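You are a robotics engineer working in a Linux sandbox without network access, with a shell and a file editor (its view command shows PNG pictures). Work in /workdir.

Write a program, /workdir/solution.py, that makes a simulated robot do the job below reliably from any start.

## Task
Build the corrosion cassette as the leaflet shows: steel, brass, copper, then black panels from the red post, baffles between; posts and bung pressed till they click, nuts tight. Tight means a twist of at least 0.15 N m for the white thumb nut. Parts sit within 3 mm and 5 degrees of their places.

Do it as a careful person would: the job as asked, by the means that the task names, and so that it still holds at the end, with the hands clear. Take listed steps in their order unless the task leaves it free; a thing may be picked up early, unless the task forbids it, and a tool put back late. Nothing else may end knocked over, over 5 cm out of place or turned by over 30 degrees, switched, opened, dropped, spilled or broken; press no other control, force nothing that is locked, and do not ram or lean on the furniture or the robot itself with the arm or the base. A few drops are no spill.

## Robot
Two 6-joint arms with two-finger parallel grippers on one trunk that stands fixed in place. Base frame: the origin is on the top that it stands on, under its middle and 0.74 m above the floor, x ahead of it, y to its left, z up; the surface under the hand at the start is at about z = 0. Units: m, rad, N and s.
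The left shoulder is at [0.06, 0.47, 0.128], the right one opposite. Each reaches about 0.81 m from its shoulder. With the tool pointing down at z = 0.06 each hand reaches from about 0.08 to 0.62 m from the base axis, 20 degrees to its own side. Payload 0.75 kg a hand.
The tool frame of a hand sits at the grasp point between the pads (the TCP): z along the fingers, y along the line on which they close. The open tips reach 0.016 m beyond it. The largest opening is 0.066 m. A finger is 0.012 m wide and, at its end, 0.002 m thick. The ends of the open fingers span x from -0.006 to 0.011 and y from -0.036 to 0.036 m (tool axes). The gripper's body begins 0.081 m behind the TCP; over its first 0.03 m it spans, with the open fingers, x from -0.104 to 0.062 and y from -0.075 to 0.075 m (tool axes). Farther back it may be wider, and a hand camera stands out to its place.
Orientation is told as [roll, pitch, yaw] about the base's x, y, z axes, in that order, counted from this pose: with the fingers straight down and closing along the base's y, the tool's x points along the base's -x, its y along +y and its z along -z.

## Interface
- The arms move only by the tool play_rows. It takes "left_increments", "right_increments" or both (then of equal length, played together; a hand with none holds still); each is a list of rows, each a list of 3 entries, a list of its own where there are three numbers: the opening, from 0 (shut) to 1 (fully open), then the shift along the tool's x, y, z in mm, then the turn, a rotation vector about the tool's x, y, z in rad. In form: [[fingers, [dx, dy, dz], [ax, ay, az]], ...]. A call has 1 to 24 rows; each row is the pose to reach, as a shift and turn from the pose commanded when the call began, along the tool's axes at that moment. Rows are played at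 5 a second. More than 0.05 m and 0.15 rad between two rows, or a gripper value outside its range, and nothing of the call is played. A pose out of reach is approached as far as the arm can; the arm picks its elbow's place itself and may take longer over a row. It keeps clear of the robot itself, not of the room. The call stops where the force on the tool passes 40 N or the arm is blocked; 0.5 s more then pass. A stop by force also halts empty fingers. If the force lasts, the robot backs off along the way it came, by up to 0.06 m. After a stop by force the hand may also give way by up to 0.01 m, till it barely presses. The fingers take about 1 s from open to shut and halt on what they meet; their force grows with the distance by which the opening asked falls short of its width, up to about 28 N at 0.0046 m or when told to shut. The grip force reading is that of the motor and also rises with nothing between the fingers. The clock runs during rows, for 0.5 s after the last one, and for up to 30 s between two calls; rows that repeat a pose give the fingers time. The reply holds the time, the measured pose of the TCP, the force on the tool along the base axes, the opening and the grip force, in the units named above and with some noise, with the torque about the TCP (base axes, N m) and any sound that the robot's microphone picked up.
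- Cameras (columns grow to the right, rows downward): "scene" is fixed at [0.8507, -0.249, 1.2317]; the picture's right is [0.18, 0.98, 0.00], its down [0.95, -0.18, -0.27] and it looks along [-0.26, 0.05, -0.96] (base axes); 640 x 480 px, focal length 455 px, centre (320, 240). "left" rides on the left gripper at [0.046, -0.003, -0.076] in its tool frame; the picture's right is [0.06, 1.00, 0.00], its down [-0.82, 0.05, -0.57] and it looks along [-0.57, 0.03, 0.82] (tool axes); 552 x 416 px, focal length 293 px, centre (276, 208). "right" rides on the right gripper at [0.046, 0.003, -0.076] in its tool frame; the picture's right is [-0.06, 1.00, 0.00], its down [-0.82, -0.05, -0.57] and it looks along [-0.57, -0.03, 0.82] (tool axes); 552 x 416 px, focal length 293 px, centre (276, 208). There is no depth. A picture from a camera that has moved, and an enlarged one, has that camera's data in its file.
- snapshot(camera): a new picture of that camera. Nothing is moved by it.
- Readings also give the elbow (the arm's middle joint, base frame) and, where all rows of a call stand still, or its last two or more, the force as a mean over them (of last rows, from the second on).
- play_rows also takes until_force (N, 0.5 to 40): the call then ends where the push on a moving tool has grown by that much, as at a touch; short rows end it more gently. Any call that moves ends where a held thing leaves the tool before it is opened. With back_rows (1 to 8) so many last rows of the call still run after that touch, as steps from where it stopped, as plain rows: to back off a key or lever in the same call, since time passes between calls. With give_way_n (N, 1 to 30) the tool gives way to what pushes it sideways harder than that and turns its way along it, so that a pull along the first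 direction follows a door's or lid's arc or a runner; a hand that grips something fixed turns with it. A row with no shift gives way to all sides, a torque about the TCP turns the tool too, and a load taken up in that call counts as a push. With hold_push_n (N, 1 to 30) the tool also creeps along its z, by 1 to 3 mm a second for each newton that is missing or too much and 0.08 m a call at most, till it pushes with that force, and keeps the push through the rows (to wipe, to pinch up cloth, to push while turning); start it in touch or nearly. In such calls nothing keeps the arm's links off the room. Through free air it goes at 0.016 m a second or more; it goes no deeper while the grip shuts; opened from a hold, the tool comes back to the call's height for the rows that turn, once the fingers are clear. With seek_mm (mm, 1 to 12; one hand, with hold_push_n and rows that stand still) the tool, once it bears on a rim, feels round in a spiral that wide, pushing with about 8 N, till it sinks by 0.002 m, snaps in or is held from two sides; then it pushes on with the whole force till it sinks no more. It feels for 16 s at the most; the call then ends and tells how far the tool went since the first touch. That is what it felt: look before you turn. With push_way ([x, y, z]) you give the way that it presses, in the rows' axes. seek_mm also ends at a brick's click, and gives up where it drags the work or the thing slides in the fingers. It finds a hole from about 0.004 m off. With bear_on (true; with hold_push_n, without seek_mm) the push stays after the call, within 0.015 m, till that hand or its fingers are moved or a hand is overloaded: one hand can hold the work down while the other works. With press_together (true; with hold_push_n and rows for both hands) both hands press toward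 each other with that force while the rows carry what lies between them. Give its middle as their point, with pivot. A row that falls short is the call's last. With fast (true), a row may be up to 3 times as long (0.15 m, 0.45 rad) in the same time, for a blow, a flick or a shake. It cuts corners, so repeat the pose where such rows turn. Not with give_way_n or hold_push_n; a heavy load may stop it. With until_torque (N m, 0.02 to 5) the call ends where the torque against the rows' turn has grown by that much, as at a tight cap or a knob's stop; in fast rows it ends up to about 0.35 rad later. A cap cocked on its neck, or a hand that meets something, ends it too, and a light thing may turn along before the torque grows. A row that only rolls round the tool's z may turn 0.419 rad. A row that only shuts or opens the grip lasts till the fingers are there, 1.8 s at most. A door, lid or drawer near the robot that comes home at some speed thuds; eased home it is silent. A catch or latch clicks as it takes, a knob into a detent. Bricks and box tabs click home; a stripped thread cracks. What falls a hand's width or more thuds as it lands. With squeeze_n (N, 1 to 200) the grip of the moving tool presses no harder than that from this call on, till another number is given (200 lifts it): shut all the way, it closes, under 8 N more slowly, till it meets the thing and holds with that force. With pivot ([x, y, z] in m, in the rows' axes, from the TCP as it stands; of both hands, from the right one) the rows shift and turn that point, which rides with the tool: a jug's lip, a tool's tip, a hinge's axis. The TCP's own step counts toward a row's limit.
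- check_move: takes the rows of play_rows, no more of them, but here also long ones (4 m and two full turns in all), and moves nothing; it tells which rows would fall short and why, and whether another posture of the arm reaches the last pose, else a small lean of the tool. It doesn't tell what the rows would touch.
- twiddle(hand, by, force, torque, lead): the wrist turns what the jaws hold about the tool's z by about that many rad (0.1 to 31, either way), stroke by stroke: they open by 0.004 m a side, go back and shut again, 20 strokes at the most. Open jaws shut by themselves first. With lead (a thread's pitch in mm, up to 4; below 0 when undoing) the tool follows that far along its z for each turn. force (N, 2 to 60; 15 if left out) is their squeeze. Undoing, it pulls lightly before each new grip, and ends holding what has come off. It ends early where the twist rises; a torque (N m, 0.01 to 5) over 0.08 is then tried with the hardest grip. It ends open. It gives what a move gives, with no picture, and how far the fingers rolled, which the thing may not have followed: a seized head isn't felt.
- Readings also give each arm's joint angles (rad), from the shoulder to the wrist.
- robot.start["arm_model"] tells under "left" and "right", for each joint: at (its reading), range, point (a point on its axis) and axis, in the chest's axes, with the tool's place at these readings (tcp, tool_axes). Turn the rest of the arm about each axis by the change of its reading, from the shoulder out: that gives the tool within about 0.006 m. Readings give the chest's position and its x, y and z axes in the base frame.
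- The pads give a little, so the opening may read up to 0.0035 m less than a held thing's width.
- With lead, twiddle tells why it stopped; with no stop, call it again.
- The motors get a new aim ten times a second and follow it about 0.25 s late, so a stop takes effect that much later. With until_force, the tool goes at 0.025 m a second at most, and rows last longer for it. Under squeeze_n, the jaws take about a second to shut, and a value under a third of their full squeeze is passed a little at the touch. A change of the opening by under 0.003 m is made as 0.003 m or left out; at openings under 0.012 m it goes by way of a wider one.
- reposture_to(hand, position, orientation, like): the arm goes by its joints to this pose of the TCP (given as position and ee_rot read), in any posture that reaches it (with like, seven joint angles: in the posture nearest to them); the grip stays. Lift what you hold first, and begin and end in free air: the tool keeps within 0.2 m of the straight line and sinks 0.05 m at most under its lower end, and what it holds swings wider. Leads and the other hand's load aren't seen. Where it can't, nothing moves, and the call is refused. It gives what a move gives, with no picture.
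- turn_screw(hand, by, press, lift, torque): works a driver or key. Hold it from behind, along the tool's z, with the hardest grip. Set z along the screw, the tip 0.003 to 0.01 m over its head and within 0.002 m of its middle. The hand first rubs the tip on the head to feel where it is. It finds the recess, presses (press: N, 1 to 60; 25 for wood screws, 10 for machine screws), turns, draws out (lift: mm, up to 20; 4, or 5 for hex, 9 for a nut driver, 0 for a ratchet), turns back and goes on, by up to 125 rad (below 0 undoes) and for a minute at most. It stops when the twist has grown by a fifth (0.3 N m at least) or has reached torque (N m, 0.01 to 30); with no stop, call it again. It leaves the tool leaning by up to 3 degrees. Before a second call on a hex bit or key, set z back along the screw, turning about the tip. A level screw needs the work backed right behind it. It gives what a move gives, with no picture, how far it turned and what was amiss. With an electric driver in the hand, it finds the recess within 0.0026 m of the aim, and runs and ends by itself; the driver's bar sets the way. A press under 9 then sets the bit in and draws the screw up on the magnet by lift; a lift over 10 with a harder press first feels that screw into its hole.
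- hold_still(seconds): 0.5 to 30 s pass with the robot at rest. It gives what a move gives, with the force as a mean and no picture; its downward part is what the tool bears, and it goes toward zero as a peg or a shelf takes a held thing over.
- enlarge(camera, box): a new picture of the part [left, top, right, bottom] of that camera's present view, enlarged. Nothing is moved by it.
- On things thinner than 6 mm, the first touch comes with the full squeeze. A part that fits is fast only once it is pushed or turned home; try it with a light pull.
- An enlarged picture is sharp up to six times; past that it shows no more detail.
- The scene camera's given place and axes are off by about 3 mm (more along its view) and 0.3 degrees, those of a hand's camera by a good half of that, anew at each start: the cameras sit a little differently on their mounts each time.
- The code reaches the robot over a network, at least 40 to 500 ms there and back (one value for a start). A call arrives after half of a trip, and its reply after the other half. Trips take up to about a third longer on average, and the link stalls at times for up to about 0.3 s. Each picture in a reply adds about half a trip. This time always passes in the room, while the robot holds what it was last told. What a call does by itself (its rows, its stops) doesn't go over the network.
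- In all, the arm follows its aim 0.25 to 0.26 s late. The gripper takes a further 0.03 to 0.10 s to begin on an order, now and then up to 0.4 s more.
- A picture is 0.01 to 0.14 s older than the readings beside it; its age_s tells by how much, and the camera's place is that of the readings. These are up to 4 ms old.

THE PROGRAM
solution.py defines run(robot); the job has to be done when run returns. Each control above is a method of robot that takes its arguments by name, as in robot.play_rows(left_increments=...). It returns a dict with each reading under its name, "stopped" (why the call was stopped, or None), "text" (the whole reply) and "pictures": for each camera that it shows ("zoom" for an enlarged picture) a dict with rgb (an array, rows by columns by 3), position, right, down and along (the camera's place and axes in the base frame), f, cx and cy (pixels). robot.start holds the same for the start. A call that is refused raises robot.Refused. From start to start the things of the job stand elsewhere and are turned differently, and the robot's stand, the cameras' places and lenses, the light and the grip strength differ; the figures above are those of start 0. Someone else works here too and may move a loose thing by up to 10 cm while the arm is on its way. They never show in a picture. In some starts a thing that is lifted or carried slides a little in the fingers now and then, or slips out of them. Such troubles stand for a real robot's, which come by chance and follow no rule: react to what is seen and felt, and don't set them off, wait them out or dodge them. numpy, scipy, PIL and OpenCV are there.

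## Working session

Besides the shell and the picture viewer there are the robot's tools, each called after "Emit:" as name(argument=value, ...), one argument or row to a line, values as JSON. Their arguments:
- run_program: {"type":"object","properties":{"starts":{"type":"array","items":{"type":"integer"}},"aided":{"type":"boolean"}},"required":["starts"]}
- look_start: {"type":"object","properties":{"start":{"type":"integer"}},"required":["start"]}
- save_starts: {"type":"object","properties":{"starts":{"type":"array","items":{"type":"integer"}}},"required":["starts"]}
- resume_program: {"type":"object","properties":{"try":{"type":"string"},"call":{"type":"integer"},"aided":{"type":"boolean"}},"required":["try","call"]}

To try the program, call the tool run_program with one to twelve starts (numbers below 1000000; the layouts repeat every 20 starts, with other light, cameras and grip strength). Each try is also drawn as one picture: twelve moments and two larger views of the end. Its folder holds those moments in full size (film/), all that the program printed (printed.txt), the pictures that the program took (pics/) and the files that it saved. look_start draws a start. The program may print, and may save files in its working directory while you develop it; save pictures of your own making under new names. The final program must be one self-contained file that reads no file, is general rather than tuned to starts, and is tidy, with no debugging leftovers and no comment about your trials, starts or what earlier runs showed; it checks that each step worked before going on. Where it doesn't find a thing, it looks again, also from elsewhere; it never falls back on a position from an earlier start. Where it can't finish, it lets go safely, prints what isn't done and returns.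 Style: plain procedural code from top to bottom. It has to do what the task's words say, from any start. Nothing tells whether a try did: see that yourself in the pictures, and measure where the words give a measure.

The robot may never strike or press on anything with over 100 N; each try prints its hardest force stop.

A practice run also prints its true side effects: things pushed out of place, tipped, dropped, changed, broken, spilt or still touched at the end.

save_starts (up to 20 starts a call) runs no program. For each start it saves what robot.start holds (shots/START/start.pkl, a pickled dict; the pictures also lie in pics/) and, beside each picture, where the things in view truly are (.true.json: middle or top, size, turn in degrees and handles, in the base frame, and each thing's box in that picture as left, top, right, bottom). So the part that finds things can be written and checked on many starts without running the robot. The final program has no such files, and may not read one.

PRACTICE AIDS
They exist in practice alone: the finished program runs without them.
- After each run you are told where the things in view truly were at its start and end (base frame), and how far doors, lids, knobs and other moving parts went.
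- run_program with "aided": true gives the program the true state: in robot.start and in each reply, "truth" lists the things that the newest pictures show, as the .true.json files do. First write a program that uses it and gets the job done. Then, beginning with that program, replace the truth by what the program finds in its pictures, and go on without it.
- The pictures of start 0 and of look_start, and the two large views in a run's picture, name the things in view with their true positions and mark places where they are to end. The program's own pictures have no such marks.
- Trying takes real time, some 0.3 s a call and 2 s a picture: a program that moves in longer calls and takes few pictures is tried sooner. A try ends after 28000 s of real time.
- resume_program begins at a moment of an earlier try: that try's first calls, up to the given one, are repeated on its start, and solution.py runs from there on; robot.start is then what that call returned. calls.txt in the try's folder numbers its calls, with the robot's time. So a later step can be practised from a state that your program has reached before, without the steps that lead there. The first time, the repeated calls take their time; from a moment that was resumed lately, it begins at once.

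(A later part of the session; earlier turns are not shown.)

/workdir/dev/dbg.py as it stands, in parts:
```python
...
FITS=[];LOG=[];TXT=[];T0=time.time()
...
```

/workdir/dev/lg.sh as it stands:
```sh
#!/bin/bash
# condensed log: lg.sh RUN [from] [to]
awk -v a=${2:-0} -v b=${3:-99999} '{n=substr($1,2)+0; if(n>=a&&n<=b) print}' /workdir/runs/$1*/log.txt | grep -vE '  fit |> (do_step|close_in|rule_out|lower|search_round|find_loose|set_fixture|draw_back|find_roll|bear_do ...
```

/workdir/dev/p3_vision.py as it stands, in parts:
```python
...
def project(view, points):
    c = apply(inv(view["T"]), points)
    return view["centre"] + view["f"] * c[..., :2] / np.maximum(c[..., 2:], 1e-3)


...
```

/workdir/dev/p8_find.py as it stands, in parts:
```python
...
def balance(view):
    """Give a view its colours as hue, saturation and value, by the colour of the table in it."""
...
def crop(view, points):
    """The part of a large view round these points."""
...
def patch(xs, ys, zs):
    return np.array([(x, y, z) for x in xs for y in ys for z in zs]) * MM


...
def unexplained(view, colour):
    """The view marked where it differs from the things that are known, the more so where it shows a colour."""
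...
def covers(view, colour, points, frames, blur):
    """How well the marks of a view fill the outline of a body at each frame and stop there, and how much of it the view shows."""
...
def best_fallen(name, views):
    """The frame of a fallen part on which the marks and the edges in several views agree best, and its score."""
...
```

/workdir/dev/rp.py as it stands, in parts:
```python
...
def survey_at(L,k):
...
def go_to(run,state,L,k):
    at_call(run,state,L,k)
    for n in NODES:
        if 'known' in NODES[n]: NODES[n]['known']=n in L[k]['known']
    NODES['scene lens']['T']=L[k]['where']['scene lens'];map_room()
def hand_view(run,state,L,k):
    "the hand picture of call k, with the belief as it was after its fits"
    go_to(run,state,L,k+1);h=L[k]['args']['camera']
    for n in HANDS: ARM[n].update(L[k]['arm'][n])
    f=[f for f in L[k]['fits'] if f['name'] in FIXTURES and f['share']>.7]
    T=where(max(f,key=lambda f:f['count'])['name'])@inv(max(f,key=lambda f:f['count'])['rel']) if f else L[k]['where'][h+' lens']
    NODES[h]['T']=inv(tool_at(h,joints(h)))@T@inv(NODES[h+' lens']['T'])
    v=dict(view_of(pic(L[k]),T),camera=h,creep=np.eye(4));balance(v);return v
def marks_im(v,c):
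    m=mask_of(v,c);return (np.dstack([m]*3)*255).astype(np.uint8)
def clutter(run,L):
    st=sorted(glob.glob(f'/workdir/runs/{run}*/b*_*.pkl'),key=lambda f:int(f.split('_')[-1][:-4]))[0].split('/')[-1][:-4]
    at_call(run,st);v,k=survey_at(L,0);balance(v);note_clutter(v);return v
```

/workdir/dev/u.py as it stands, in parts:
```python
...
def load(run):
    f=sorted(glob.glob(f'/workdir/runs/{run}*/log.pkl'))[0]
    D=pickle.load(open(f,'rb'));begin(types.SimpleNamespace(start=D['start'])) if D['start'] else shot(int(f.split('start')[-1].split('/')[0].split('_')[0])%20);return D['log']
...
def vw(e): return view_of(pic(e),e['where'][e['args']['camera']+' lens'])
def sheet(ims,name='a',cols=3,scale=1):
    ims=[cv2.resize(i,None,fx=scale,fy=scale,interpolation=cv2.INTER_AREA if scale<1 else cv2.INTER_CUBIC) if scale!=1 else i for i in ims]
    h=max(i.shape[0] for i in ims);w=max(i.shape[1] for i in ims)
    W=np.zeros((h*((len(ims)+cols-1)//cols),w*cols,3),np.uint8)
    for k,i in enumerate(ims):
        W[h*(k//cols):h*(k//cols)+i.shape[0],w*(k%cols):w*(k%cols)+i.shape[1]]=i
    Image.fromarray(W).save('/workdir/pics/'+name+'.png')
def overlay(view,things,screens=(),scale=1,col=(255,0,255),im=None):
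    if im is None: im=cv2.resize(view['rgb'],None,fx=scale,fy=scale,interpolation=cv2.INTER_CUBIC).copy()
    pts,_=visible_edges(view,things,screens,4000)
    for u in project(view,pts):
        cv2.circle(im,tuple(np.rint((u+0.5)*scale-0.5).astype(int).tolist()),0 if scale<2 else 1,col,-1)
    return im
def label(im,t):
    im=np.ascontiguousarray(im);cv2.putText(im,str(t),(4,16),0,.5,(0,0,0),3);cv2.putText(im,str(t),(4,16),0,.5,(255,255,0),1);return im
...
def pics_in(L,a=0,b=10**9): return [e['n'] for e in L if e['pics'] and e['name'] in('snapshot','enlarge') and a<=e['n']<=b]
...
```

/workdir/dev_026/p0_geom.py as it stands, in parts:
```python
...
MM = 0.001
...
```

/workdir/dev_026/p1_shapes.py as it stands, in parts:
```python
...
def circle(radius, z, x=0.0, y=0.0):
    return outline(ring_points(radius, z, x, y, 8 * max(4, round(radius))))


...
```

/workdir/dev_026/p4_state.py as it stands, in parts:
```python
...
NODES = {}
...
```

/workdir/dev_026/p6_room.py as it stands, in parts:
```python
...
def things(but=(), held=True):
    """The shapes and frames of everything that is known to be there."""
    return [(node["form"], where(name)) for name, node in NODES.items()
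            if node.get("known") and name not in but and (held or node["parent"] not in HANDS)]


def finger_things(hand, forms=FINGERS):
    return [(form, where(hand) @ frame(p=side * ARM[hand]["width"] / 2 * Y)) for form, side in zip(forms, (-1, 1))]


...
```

```bash
cd /workdir/dev; W=200 ./lg.sh 027_start17 640 1100 | head -70; cat t45.py; cat rp.py | head -40
```

```text
[642] < close_in True tilt 57 bend 1.08 w 19.2 [1, 1.3, -0.4]
[644] > insert keeper 
[662] < lower True [-0.7, 0, 2.7] 1.0 tilt 45 bend 0.92
[666]   STRAY from 0.66
[667] < insert None [3.9, 0.1, -26.8] 12.1
[667] > take left keeper  0.02 
[678] < close_in True tilt 33 bend 0.97 w 19.2 [-0.3, -0.8, -0.4]
[680] > insert keeper 
[699] < lower True [0.1, 0.7, 2.6] 0.2 tilt 44 bend 1.08
[704] TROUBLE the keeper is not where it should be
[704] > take_stock_again
[720] STEP 16 grey keeper t 1595.8 real 1689
[720] > take left keeper  0.02 
[724]   STRAY from 0.5
[724] < close_in False tilt 38 bend 1.10 w 56.2 [-4.2, -6.9, 64.7]
[724] > take right keeper  0.02 
[728] < close_in False tilt 55 bend 1.12 w 56.0 [-3.8, 1.2, 54.9]
[728] > take right keeper  0.02 
[738] < close_in True tilt 59 bend 1.04 w 20.9 [-0.6, -0.2, -0.6]
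[740] > insert keeper 
[748] < insert None [4.4, -2.1, 45.4] 7.2
[748] > insert keeper 
[766] < lower True [0.3, -0.3, 3.2] 0.6 tilt 49 bend 0.92
[771] < insert None [3.1, 2.3, -28.7] 12.0
[771] > take right keeper  0.02 
[780] < close_in True tilt 57 bend 1.11 w 19.2 [0.3, 0.9, -0.7]
[782] > insert keeper 
[800] < lower True [-0.8, -0.1, 3.2] 0.3 tilt 45 bend 0.92
[803]   STRAY from 0.67
[805] < insert None [3.2, 1.2, -28.5] 11.9
[805] > take right keeper  0.02 
[814] < close_in True tilt 57 bend 1.11 w 19.2 [0.2, 0.2, -0.1]
[816] > insert keeper 
[819]   STRAY from 0.41
[830] < lower True [-0.1, 0.2, 1.8] 0.2 tilt 45 bend 0.92
[833]   STRAY from 0.65
[835] < insert None [3.1, 0.1, -28.9] 11.8
[835] > take left keeper  0.02 
[848] < close_in True tilt 33 bend 0.99 w 19.2 [0.6, 0.3, -0.2]
[850] > insert keeper 
[871] < lower True [-0.2, -0.4, 2.8] 0.1 tilt 44 bend 1.10
[876] < insert None [-0.5, -6, -18.1] 7.0
[876] > take right keeper  0.02 
[879] TROUBLE the keeper is not where it was
[879] > take_stock_again
[903] < search_round  [436, 39, 23] 0.79 [460, 25, 59] [0.01, -0.21, 0.98] [-0.01, 0.98, 0.21] [((0.79), 21), ((0.78), 19), ((0.78), 20), ((0.06), 10)]
[909] < search_round  [459, 21, 64] 0.71 [460, 25, 59] [0, -0.21, 0.98] [-0.01, 0.98, 0.21] [((0.71), 19), ((0.71), 21), ((0.7), 20), ((0.19), 9)]
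[916] < search_round  [446, -11, 29] 0.79 [460, 25, 58] [0.01, -0.21, 0.98] [-0.01, 0.98, 0.21] [((0.79), 21), ((0.79), 19), ((0.78), 20), ((-0.04), 2)]
[920]   STRAY from 0.73
[925] < search_round  [492, 83, 127] 0.7 [460, 26, 58] [0.01, -0.21, 0.98] [-0.01, 0.98, 0.21] [((0.7), 19), ((0.7), 21), ((0.7), 20), ((-0.0), 2)]
[925] < find_fallen None True [460, 25, 58] [0.01, -0.21, 0.98] [-0.01, 0.98, 0.21]
[925] SKIP 16
[925] STEP 17 white nut t 1956.2 real 2077
[925] > take left nut 1  0.03 
[928]   STRAY from 0.62
[931] < close_in True tilt 61 bend 2.24 w 26.8 [0.2, -1.2, -0.5]
[935] EMULATED SLIP nut 1
[935] TROUBLE emulated slip
[935] > take_stock_again
[956] < search_round  [492, 354, 20] 0.08 [491, 354, 7] [0.13, 0.03, 0.99] [-0.91, -0.38, 0.13] [((0.08), 21), ((0.08), 4), ((0.04), 8), ((0.02), 6)]
[963] < search_round  [415, 379, 27] 0.09 [409, 210, 5] [-0.01, -0.44, 0.9] [-0.93, -0.33, -0.18] [((0.09), 13), ((0.07), 16), ((0.06), 2), ((0.05), 0)]
[971] < search_round  [585, 238, 37] 0.14 [499, 349, 18] [-0.94, -0.28, -0.22] [-0.17, 0.91, -0.39] [((0.14), 12), ((0.14), 5), ((0.11), 10), ((0.09), 4)]
[978] < search_round  [511, 239, 41] 0.47 [481, 363, 20] [0.79, -0.62, -0.03] [0.62, 0.79, -0] [((0.47), 0), ((0.41), 14), ((0.36), 15), ((0.34), 4)]
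[978] < find_fallen None False [471, 368, 38] [-0.14, 0.12, 0.98] [-0.92, -0.38, -0.09]
[978] STEP 17 white nut t 2147.0 real 2295
[978] TROUBLE no white nut is to be seen
[978] > take_stock_again
[997] < search_round  [491, 355, 17] 0.04 [397, 238, 38] [-0.03, 1, -0.01] [-1, -0.03, -0] [((0.04), 1), ((-0.0), 8), ((-0.01), 2), ((-0.06), 5)]
[1005] < search_round  [487, 238, 36] 0.42 [482, 364, 20] [0.79, -0.61, 0.01] [0.61, 0.79, -0] [((0.42), 1), ((0.41), 15), ((-0.05), 2), ((-0.09), 7)]
[1013] < search_round  [415, 379, 29] 0.39 [481, 363, 21] [0.8, -0.59, -0.07] [0.59, 0.81, -0] [((0.39), 0), ((0.22), 4), ((0.12), 14), ((0.04), 2)]
# replay the searches of harness runs: t45.py RUN [sheet name]; all hand pictures taken near the result are used
exec(open('rp.py').read())
ims=[]
for R in sys.argv[1].split(','):
    L=load(R);clutter(R,L);txt=open(glob.glob(f'/workdir/runs/{R}*/log.txt')[0]).read().split('\n')
    ms=sorted(int(f.split('m_')[-1][:-4]) for f in glob.glob(f'/workdir/runs/{R}*/m_*.pkl'));num=lambda l:int(l[1:l.index(']')])
    for i,l in enumerate(txt):
        if '> search_round' not in l: continue
        a=num(l);end=[x for x in txt[i:] if '< search_round' in x][0];b=num(end);n=l.split('search_round ')[1].strip();m=max(x for x in ms if x<=a)
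        if len(sys.argv)>3 and str(a) not in sys.argv[3].split(','): continue
        spot=np.array(eval(end[end.index('[',8):end.index(']',8)+1]))*MM;old=end[end.index(']',8)+1:].split()[0]
        ks=[k for k in pics_in(L,a,b-1) if L[k]['args']['camera']!='scene'];st=f'm_{m}';t=time.time();views=[]
        for k in ks:
            h=hand_view(R,st,L,k);col=NODES[n]['colour'];views.append(dict(unexplained(h,col),screens=finger_things(h['camera'])))
        go_to(R,st,L,b-1);v,_=survey_at(L,m);balance(v);col=NODES[n]['colour'];sz=NODES[n]['kind']['size']/MM+40
        above=unexplained(crop(v,spot+patch((-sz,sz),(-sz,sz),[0])),col)
        s,T=best_fallen(n,views+[above]);mid=apply(T,NODES[n]['kind']['middle'])
        print(R,a,n,col,'old',old,'new',round(s,2),'off',round(np.linalg.norm(mid-spot)*1e3),np.round(T[:3,3]*1e3),np.round(T[:3,2],2),[(f[1],round(float(f[0]),2),round(float(f[2]),2),round(float(f[6]),2)) for f in FITS[:3]],round(time.time()-t),'s',flush=True)
        for u in views+[above]:
            c=crop(u,apply(T,NODES[n]['kind']['hull']));im=overlay(c,[(NODES[n]['form'],T)],things(),scale=2);f=min(240/im.shape[0],300/im.shape[1])
            ims.append(label(cv2.resize(im,None,fx=f,fy=f,interpolation=cv2.INTER_AREA),f'{a} {n} {s:.2f}'))
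sheet(ims,sys.argv[2],6)
# offline replay of the searches of a run
exec(open('/workdir/dev/u.py').read())
import time
def logged_survey(L,k):
    global take_picture
    it=iter(range(k,k+30));keep=take_picture
    take_picture=lambda c,corners=None:dict(view_of(pic(L[next(it)]),where('scene lens')),camera='scene',creep=np.eye(4))
    try: return survey()
    except (AttributeError,TypeError): raise
    finally: take_picture=keep
def survey_at(L,k):
    "the survey that begins at the first scene snapshot from call k on"
    k=[e['n'] for e in L[k:] if e['name']=='snapshot' and e['args']['camera']=='scene' and L[e['n']+1]['name']=='enlarge' and L[e['n']+2]['name']=='enlarge'][0]
    whole=dict(view_of(pic(L[k]),where('scene lens')),camera='scene',creep=np.eye(4));zoom=3.2
    rgb=cv2.resize(whole['rgb'],None,fx=zoom,fy=zoom,interpolation=cv2.INTER_CUBIC);centre=(whole['centre']+.5)*zoom-.5;k+=1
    while L[k]['name']=='enlarge' and L[k]['args']['camera']=='scene' and not L[k-1]['fits']:
        part=view_of(pic(L[k]),whole['T']);scale=zoom*whole['f']/part['f'];warp=np.c_[scale*np.eye(2),centre-scale*part['centre']]
        x0,y0,x1,y1=np.r_[warp[:,2],warp[:,2]+scale*np.array(part['rgb'].shape[1::-1])].clip(0).astype(int)
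        ev=(part['rgb']*(rgb[y0:y1,x0:x1].mean((0,1))/part['rgb'].mean((0,1)))).clip(0,255).astype(np.uint8)
        cv2.warpAffine(ev,warp,rgb.shape[1::-1],rgb,cv2.INTER_LINEAR,cv2.BORDER_TRANSPARENT);k+=1
    v=dict(whole,rgb=rgb,f=zoom*whole['f'],centre=centre);return v,k
def go_to(run,state,L,k):
    at_call(run,state,L,k)
    for n in NODES:
        if 'known' in NODES[n]: NODES[n]['known']=n in L[k]['known']
    NODES['scene lens']['T']=L[k]['where']['scene lens'];map_room()
def hand_view(run,state,L,k):
    "the hand picture of call k, with the belief as it was after its fits"
    go_to(run,state,L,k+1);h=L[k]['args']['camera']
    for n in HANDS: ARM[n].update(L[k]['arm'][n])
    f=[f for f in L[k]['fits'] if f['name'] in FIXTURES and f['share']>.7]
    T=where(max(f,key=lambda f:f['count'])['name'])@inv(max(f,key=lambda f:f['count'])['rel']) if f else L[k]['where'][h+' lens']
    NODES[h]['T']=inv(tool_at(h,joints(h)))@T@inv(NODES[h+' lens']['T'])
    v=dict(view_of(pic(L[k]),T),camera=h,creep=np.eye(4));balance(v);return v
def marks_im(v,c):
    m=mask_of(v,c);return (np.dstack([m]*3)*255).astype(np.uint8)
def clutter(run,L):
    st=sorted(glob.glob(f'/workdir/runs/{run}*/b*_*.pkl'),key=lambda f:int(f.split('_')[-1][:-4]))[0].split('/')[-1][:-4]
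    at_call(run,st);v,k=survey_at(L,0);balance(v);note_clutter(v);return v
```

```bash
cd /workdir/dev; ls ../runs/027_start17 | head -30; W=200 ./lg.sh 027_start17 1013 1400 | head -40; rm -f ../pics/a.png; python3 t45.py 027_start17 a 948,950,949,951,952,953,971 2>&1 | tail; grep -n "> search_round nut" ../runs/027_start17/log.txt
```

```text
b0_104.pkl
b0_145.pkl
b0_187.pkl
b0_47.pkl
b14_230.pkl
b14_260.pkl
b14_271.pkl
b14_282.pkl
b15_293.pkl
b15_326.pkl
b16_459.pkl
b16_492.pkl
b16_602.pkl
b16_720.pkl
b17_1020.pkl
b17_1061.pkl
b17_925.pkl
b17_978.pkl
b19_1100.pkl
b19_1135.pkl
calls.txt
film
film.png
log.pkl
log.txt
m_1020.pkl
m_104.pkl
m_1061.pkl
m_1113.pkl
m_145.pkl
[1013] < search_round  [415, 379, 29] 0.39 [481, 363, 21] [0.8, -0.59, -0.07] [0.59, 0.81, -0] [((0.39), 0), ((0.22), 4), ((0.12), 14), ((0.04), 2)]
[1020] < search_round  [547, 238, 38] 0.32 [533, 104, 31] [-0.92, -0.02, 0.39] [-0.11, 0.97, -0.21] [((0.32), 14), ((0.32), 17), ((0.29), 15), ((0.27), 18)]
[1020] < find_fallen None False [471, 368, 38] [-0.14, 0.12, 0.98] [-0.92, -0.38, -0.09]
[1020] STEP 17 white nut t 2308.5 real 2484
[1020] TROUBLE no white nut is to be seen
[1020] > take_stock_again
[1038] < search_round  [492, 356, 20] 0.0 [491, 361, 31] [0.19, -0.5, -0.84] [-0.86, 0.33, -0.39] [((0.0), 18), ((-0.06), 7), ((-0.11), 12), ((-0.13), 13)]
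[1045] < search_round  [415, 379, 28] 0.43 [481, 363, 20] [0.8, -0.6, 0.02] [0.11, 0.18, 0.98] [((0.43), 7), ((0.41), 17), ((0.39), 8), ((0.19), 11)]
[1054] < search_round  [585, 238, 39] 0.07 [470, 372, 6] [-0.02, 0, 1] [-0.92, -0.39, -0.01] [((0.07), 19), ((0.07), 20), ((0.07), 21), ((-0.01), 9)]
[1057]   STRAY from 0.76
[1061] < search_round  [424, 236, 28] 0.2 [622, 294, 30] [-0.6, 0.01, -0.8] [0.35, -0.9, -0.28] [((0.2), 8), ((0.2), 5), ((-0.01), 4), ((-0.01), 13)]
[1061] < find_fallen None False [471, 368, 38] [-0.14, 0.12, 0.98] [-0.92, -0.37, -0.09]
[1061] STEP 17 white nut t 2458.2 real 2663
[1061] TROUBLE no white nut is to be seen
[1061] > take_stock_again
[1079] < search_round  [491, 355, 17] 0.45 [481, 363, 20] [0.8, -0.6, 0.02] [0.36, 0.51, 0.78] [((0.45), 18), ((0.17), 6), ((0.16), 16), ((0.1), 9)]
[1086] < search_round  [527, 238, 37] 0.39 [481, 363, 20] [0.79, -0.61, 0.02] [0.56, 0.72, -0.41] [((0.39), 14), ((0.1), 13), ((0.06), 11), ((0.05), 19)]
[1093] < search_round  [415, 379, 29] 0.4 [481, 362, 19] [0.81, -0.58, 0.06] [0.55, 0.73, -0.42] [((0.4), 18), ((0.25), 2), ((0.14), 4), ((0.08), 12)]
[1100] < search_round  [390, 237, 38] 0.07 [470, 372, 6] [-0.02, 0, 1] [-0.92, -0.39, -0.01] [((0.07), 19), ((0.07), 20), ((0.07), 21), ((0.06), 18)]
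[1100] < find_fallen None True [481, 363, 20] [0.8, -0.6, 0.02] [0.36, 0.51, 0.78]
[1100] SKIP 17
[1100] STEP 19 purple tag t 2611.5 real 2836
[1100] > take right tag  0.0 
[1109] < close_in True tilt 30 bend 2.09 w 1.8 [0.2, 0.7, -1]
[1111] > hand_over tag 
[1113] SOUND ['heard: thud']
[1113] EMULATED SLIP in travel tag [336, 57, 146]
[1113] TROUBLE emulated slip in travel
[1113] > take_stock_again
[1134]   STRAY from 0.7
[1135] < search_round  [342, 153, 5] 1.39 [359, 155, 2] [-0.98, -0.19, -0] [-0.19, 0.98, 0] [((1.39), 10), ((1.39), 3), ((1.39), 2), ((1.39), 1)]
[1135] < find_fallen None True [359, 155, 2] [-0.98, -0.19, -0] [-0.19, 0.98, 0]
[1135] STEP 19 purple tag t 2701.3 real 2921
[1135] > take left tag  0.04 
[1143] < close_in True tilt 1 bend 1.58 w 40.8 [0.4, 1.4, 0.6]
[1145] > hand_over tag 
[1157] < close_in True tilt 66 bend 0.95 w 1.8 [0.3, 0, -0.1]
[1160] > hand_over tag 
[1168] < close_in True tilt 56 bend 1.39 w 1.8 [1, -0.1, -0.9]
[1171] > insert tag 
027_start17 949 nut 1 white old 0.08 new 0.25 off 3 [483. 362.  19.] [ 0.79 -0.6   0.08] [(10, 0.25, 0.01, 0.68), (4, 0.17, 0.18, 0.51), (7, 0.05, 0.07, 0.49)] 25 s
027_start17 971 nut 1 white old 0.47 new 0.47 off 122 [481. 363.  20.] [ 0.79 -0.61 -0.03] [(0, 0.47, 0.1, 0.77), (4, 0.43, 0.09, 0.75), (14, 0.42, 0.01, 0.79)] 26 s
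1275:[949] > search_round nut 1  
1280:[956] > search_round nut 1  
1287:[963] > search_round nut 1  
1294:[971] > search_round nut 1  
1326:[989] > search_round nut 1  
1332:[997] > search_round nut 1  
1339:[1005] > search_round nut 1  
1345:[1013] > search_round nut 1  
1376:[1031] > search_round nut 1  
1383:[1038] > search_round nut 1  
1387:[1045] > search_round nut 1  
1394:[1054] > search_round nut 1  
1427:[1072] > search_round nut 1  
1431:[1079] > search_round nut 1  
1437:[1086] > search_round nut 1  
1443:[1093] > search_round nut 1  
```

View /workdir/pics/a.png

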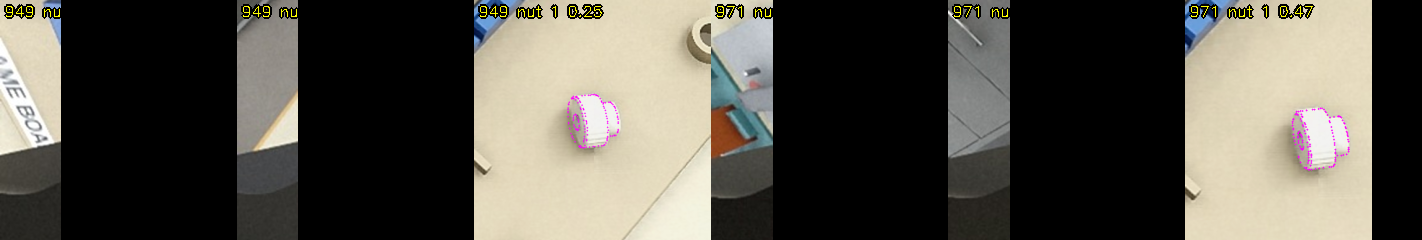

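```bash
cd /workdir/dev; rm -f ../pics/a.png; python3 - <<'E'
exec(open('rp.py').read())
L=load('027_start17')
ks=[k for k in pics_in(L,949,978) if L[k]['args']['camera']!='scene']
print([(k,L[k]['args']['camera'],np.round(L[k]['where'][L[k]['args']['camera']+' lens'][:3,3]*1e3),L[k]['arm']['left']['holds']) for k in ks])
ims=[]
for k in ks[:6]:
    v=vw(L[k]);im=v['rgb'].copy();p=project(v,np.array([[.481,.363,.02]]))[0];cv2.circle(im,tuple(np.int32(p).tolist()),20,(255,0,255),2);ims.append(label(im,k))
sheet(ims,'a',3,.8)
E
awk '{n=substr($1,2)+0; if(n>=949&&n<=957) print}' ../runs/027_start17/log.txt | cut -c1-160 | tail -12; sed -n 950,958p ../runs/027_start17/calls.txt | cut -c1-200
```

```text
[(951, 'left', array([517., 237., 153.]), None), (954, 'left', array([480., 504., 188.]), None), (958, 'left', array([418., 517., 184.]), None), (961, 'left', array([297., 421., 179.]), None), (965, 'left', array([543., 363., 182.]), None), (969, 'left', array([480., 227., 207.]), None), (973, 'left', array([437., 351., 217.]), None), (976, 'left', array([361., 193., 205.]), None)]
[949]   fit scene panel 11 True 0.97 91 [-0.1, 0.0, 0.0] [0.1, 0.1, -0.0]
[949]   fit scene tag True 0.91 57 [-0.1, 0.0, 0.0] [0.0, -0.0, -0.0]
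[949]   fit scene rail 1 True 0.87 350 [-0.1, 0.1, 0.0] [0.1, -0.0, 0.0]
[949]   fit scene rail 2 True 0.86 350 [-0.0, -0.2, 0.0] [0.0, -0.0, 0.0]
[949]   fit scene nut 2 True 0.86 149 [0.1, 0.0, 0.3] [-0.1, 0.1, 0.0]
[949] > find_fallen nut 1 
[949] > search_round nut 1  
[952]   fit left board True 0.98 113 [-1.1, 1.9, -0.5] [0.4, -0.1, -0.1]
[955]   fit left base True 0.97 174 [-0.2, -1.3, 0.5] [-0.1, 0.2, 0.1]
[955]   fit left board True 0.83 277 [-0.5, 0.3, -1.0] [-0.4, 0.0, 0.3]
[956] < search_round  [492.0, 354.0, 20.0] 0.08 [491.0, 354.0, 7.0] [0.13, 0.03, 0.99] [-0.91, -0.38, 0.13] [(np.float64(0.08), 21), (np.float64(0.08), 4), (np.
[956] > search_round nut 1  
950 2013.1 s play_rows
951 2017.2 s play_rows
952 2017.4 s snapshot
953 2018.8 s play_rows
954 2023.1 s play_rows
955 2023.2 s snapshot
956 2028.4 s play_rows
957 2053.2 s play_rows
958 2058.2 s play_rows
```

View /workdir/pics/a.png

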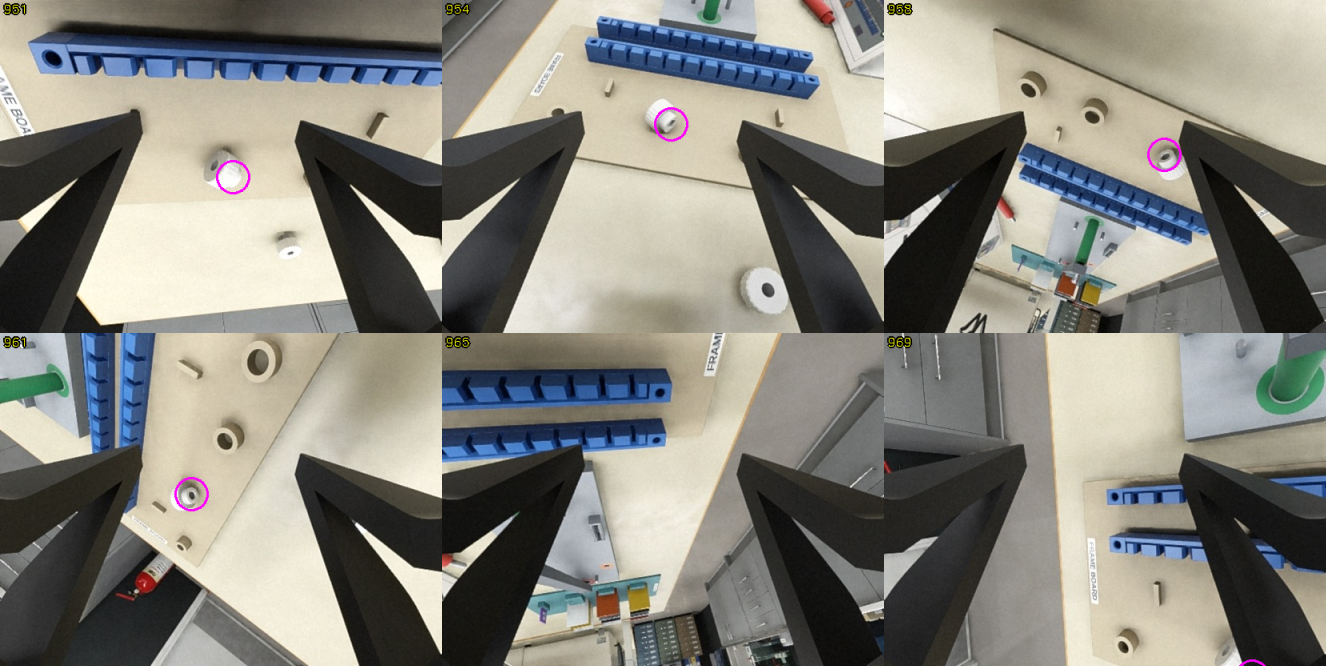

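```bash
cd /workdir/dev; rm -f ../pics/a.png; cat > t46.py <<'E'
exec(open('rp.py').read())
R,m,a,b,n=sys.argv[1],int(sys.argv[2]),int(sys.argv[3]),int(sys.argv[4]),sys.argv[5]
L=load(R);clutter(R,L);st=f'm_{m}';views=[];spot=np.array(eval(sys.argv[6]))*MM
for k in [k for k in pics_in(L,a,b-1) if L[k]['args']['camera']!='scene']:
    h=hand_view(R,st,L,k);col=NODES[n]['colour'];views.append(dict(unexplained(h,col),screens=finger_things(h['camera'])))
go_to(R,st,L,b-1);v,_=survey_at(L,m);balance(v);col=NODES[n]['colour'];sz=NODES[n]['kind']['size']/MM+40
views.append(unexplained(crop(v,spot+patch((-sz,sz),(-sz,sz),[0])),col))
s,T=best_fallen(n,views);print(s,T[:3,3]*1e3,T[:3,2],[(f[1],round(float(f[0]),2),round(float(f[2]),2),round(float(f[6]),2)) for f in FITS[:5]])
ims=[]
for u in views:
    p=project(u,spot[None])[0];r=int(u['f']*sz*MM/np.linalg.norm(u['T'][:3,3]-spot));x0,y0=np.int32(p-r).clip(0)
    print([np.round(x,2) for x in covers(u,col,NODES[n]['kind']['hull'],T[None],.7)])
    for im in (overlay(u,[(NODES[n]['form'],T)],things()),marks_im(u,col)):
        ims.append(cv2.resize(im[y0:y0+2*r,x0:x0+2*r],(330,330)))
sheet(ims[::2]+ims[1::2],'a',len(views))
E
python3 t46.py 027_start17 935 949 956 'nut 1' '[485,360,20]'
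```

```text
0.24703709495540405 [482.62 362.22  19.36] [ 0.79 -0.6   0.08] [(14, 0.25, 0.01, 0.68), (4, 0.13, 0.17, 0.45), (20, 0.04, 0.07, 0.53), (21, -0.01, 0.07, 0.5), (5, -0.01, 0.1, 0.31)]
[array([0.07]), array([0.96])]
[array([0.1]), array([0.96])]
[array([0.15]), array([0.97])]
```

View /workdir/pics/a.png

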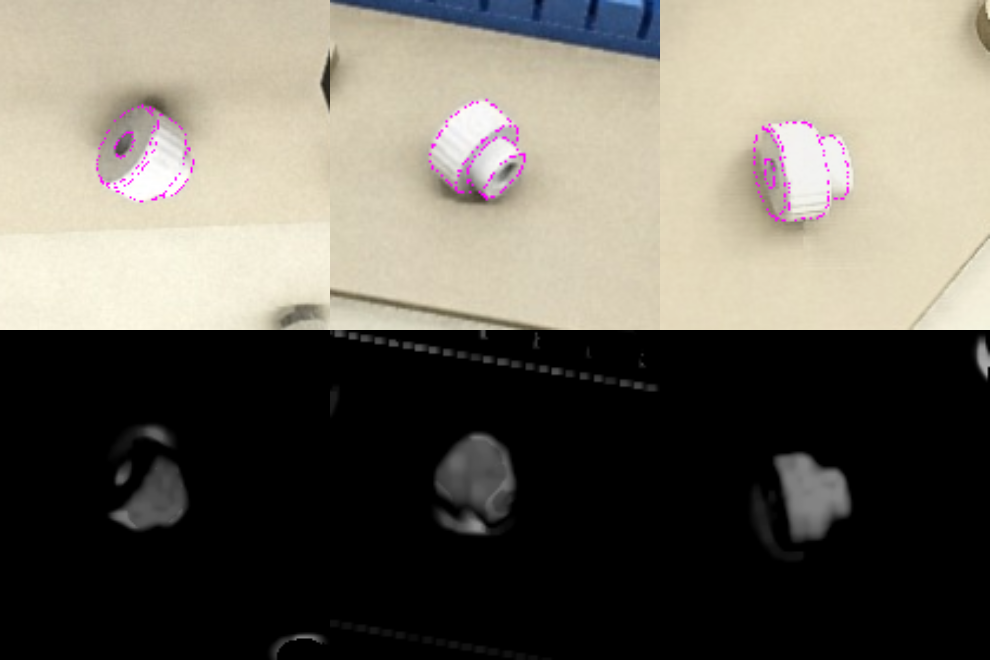

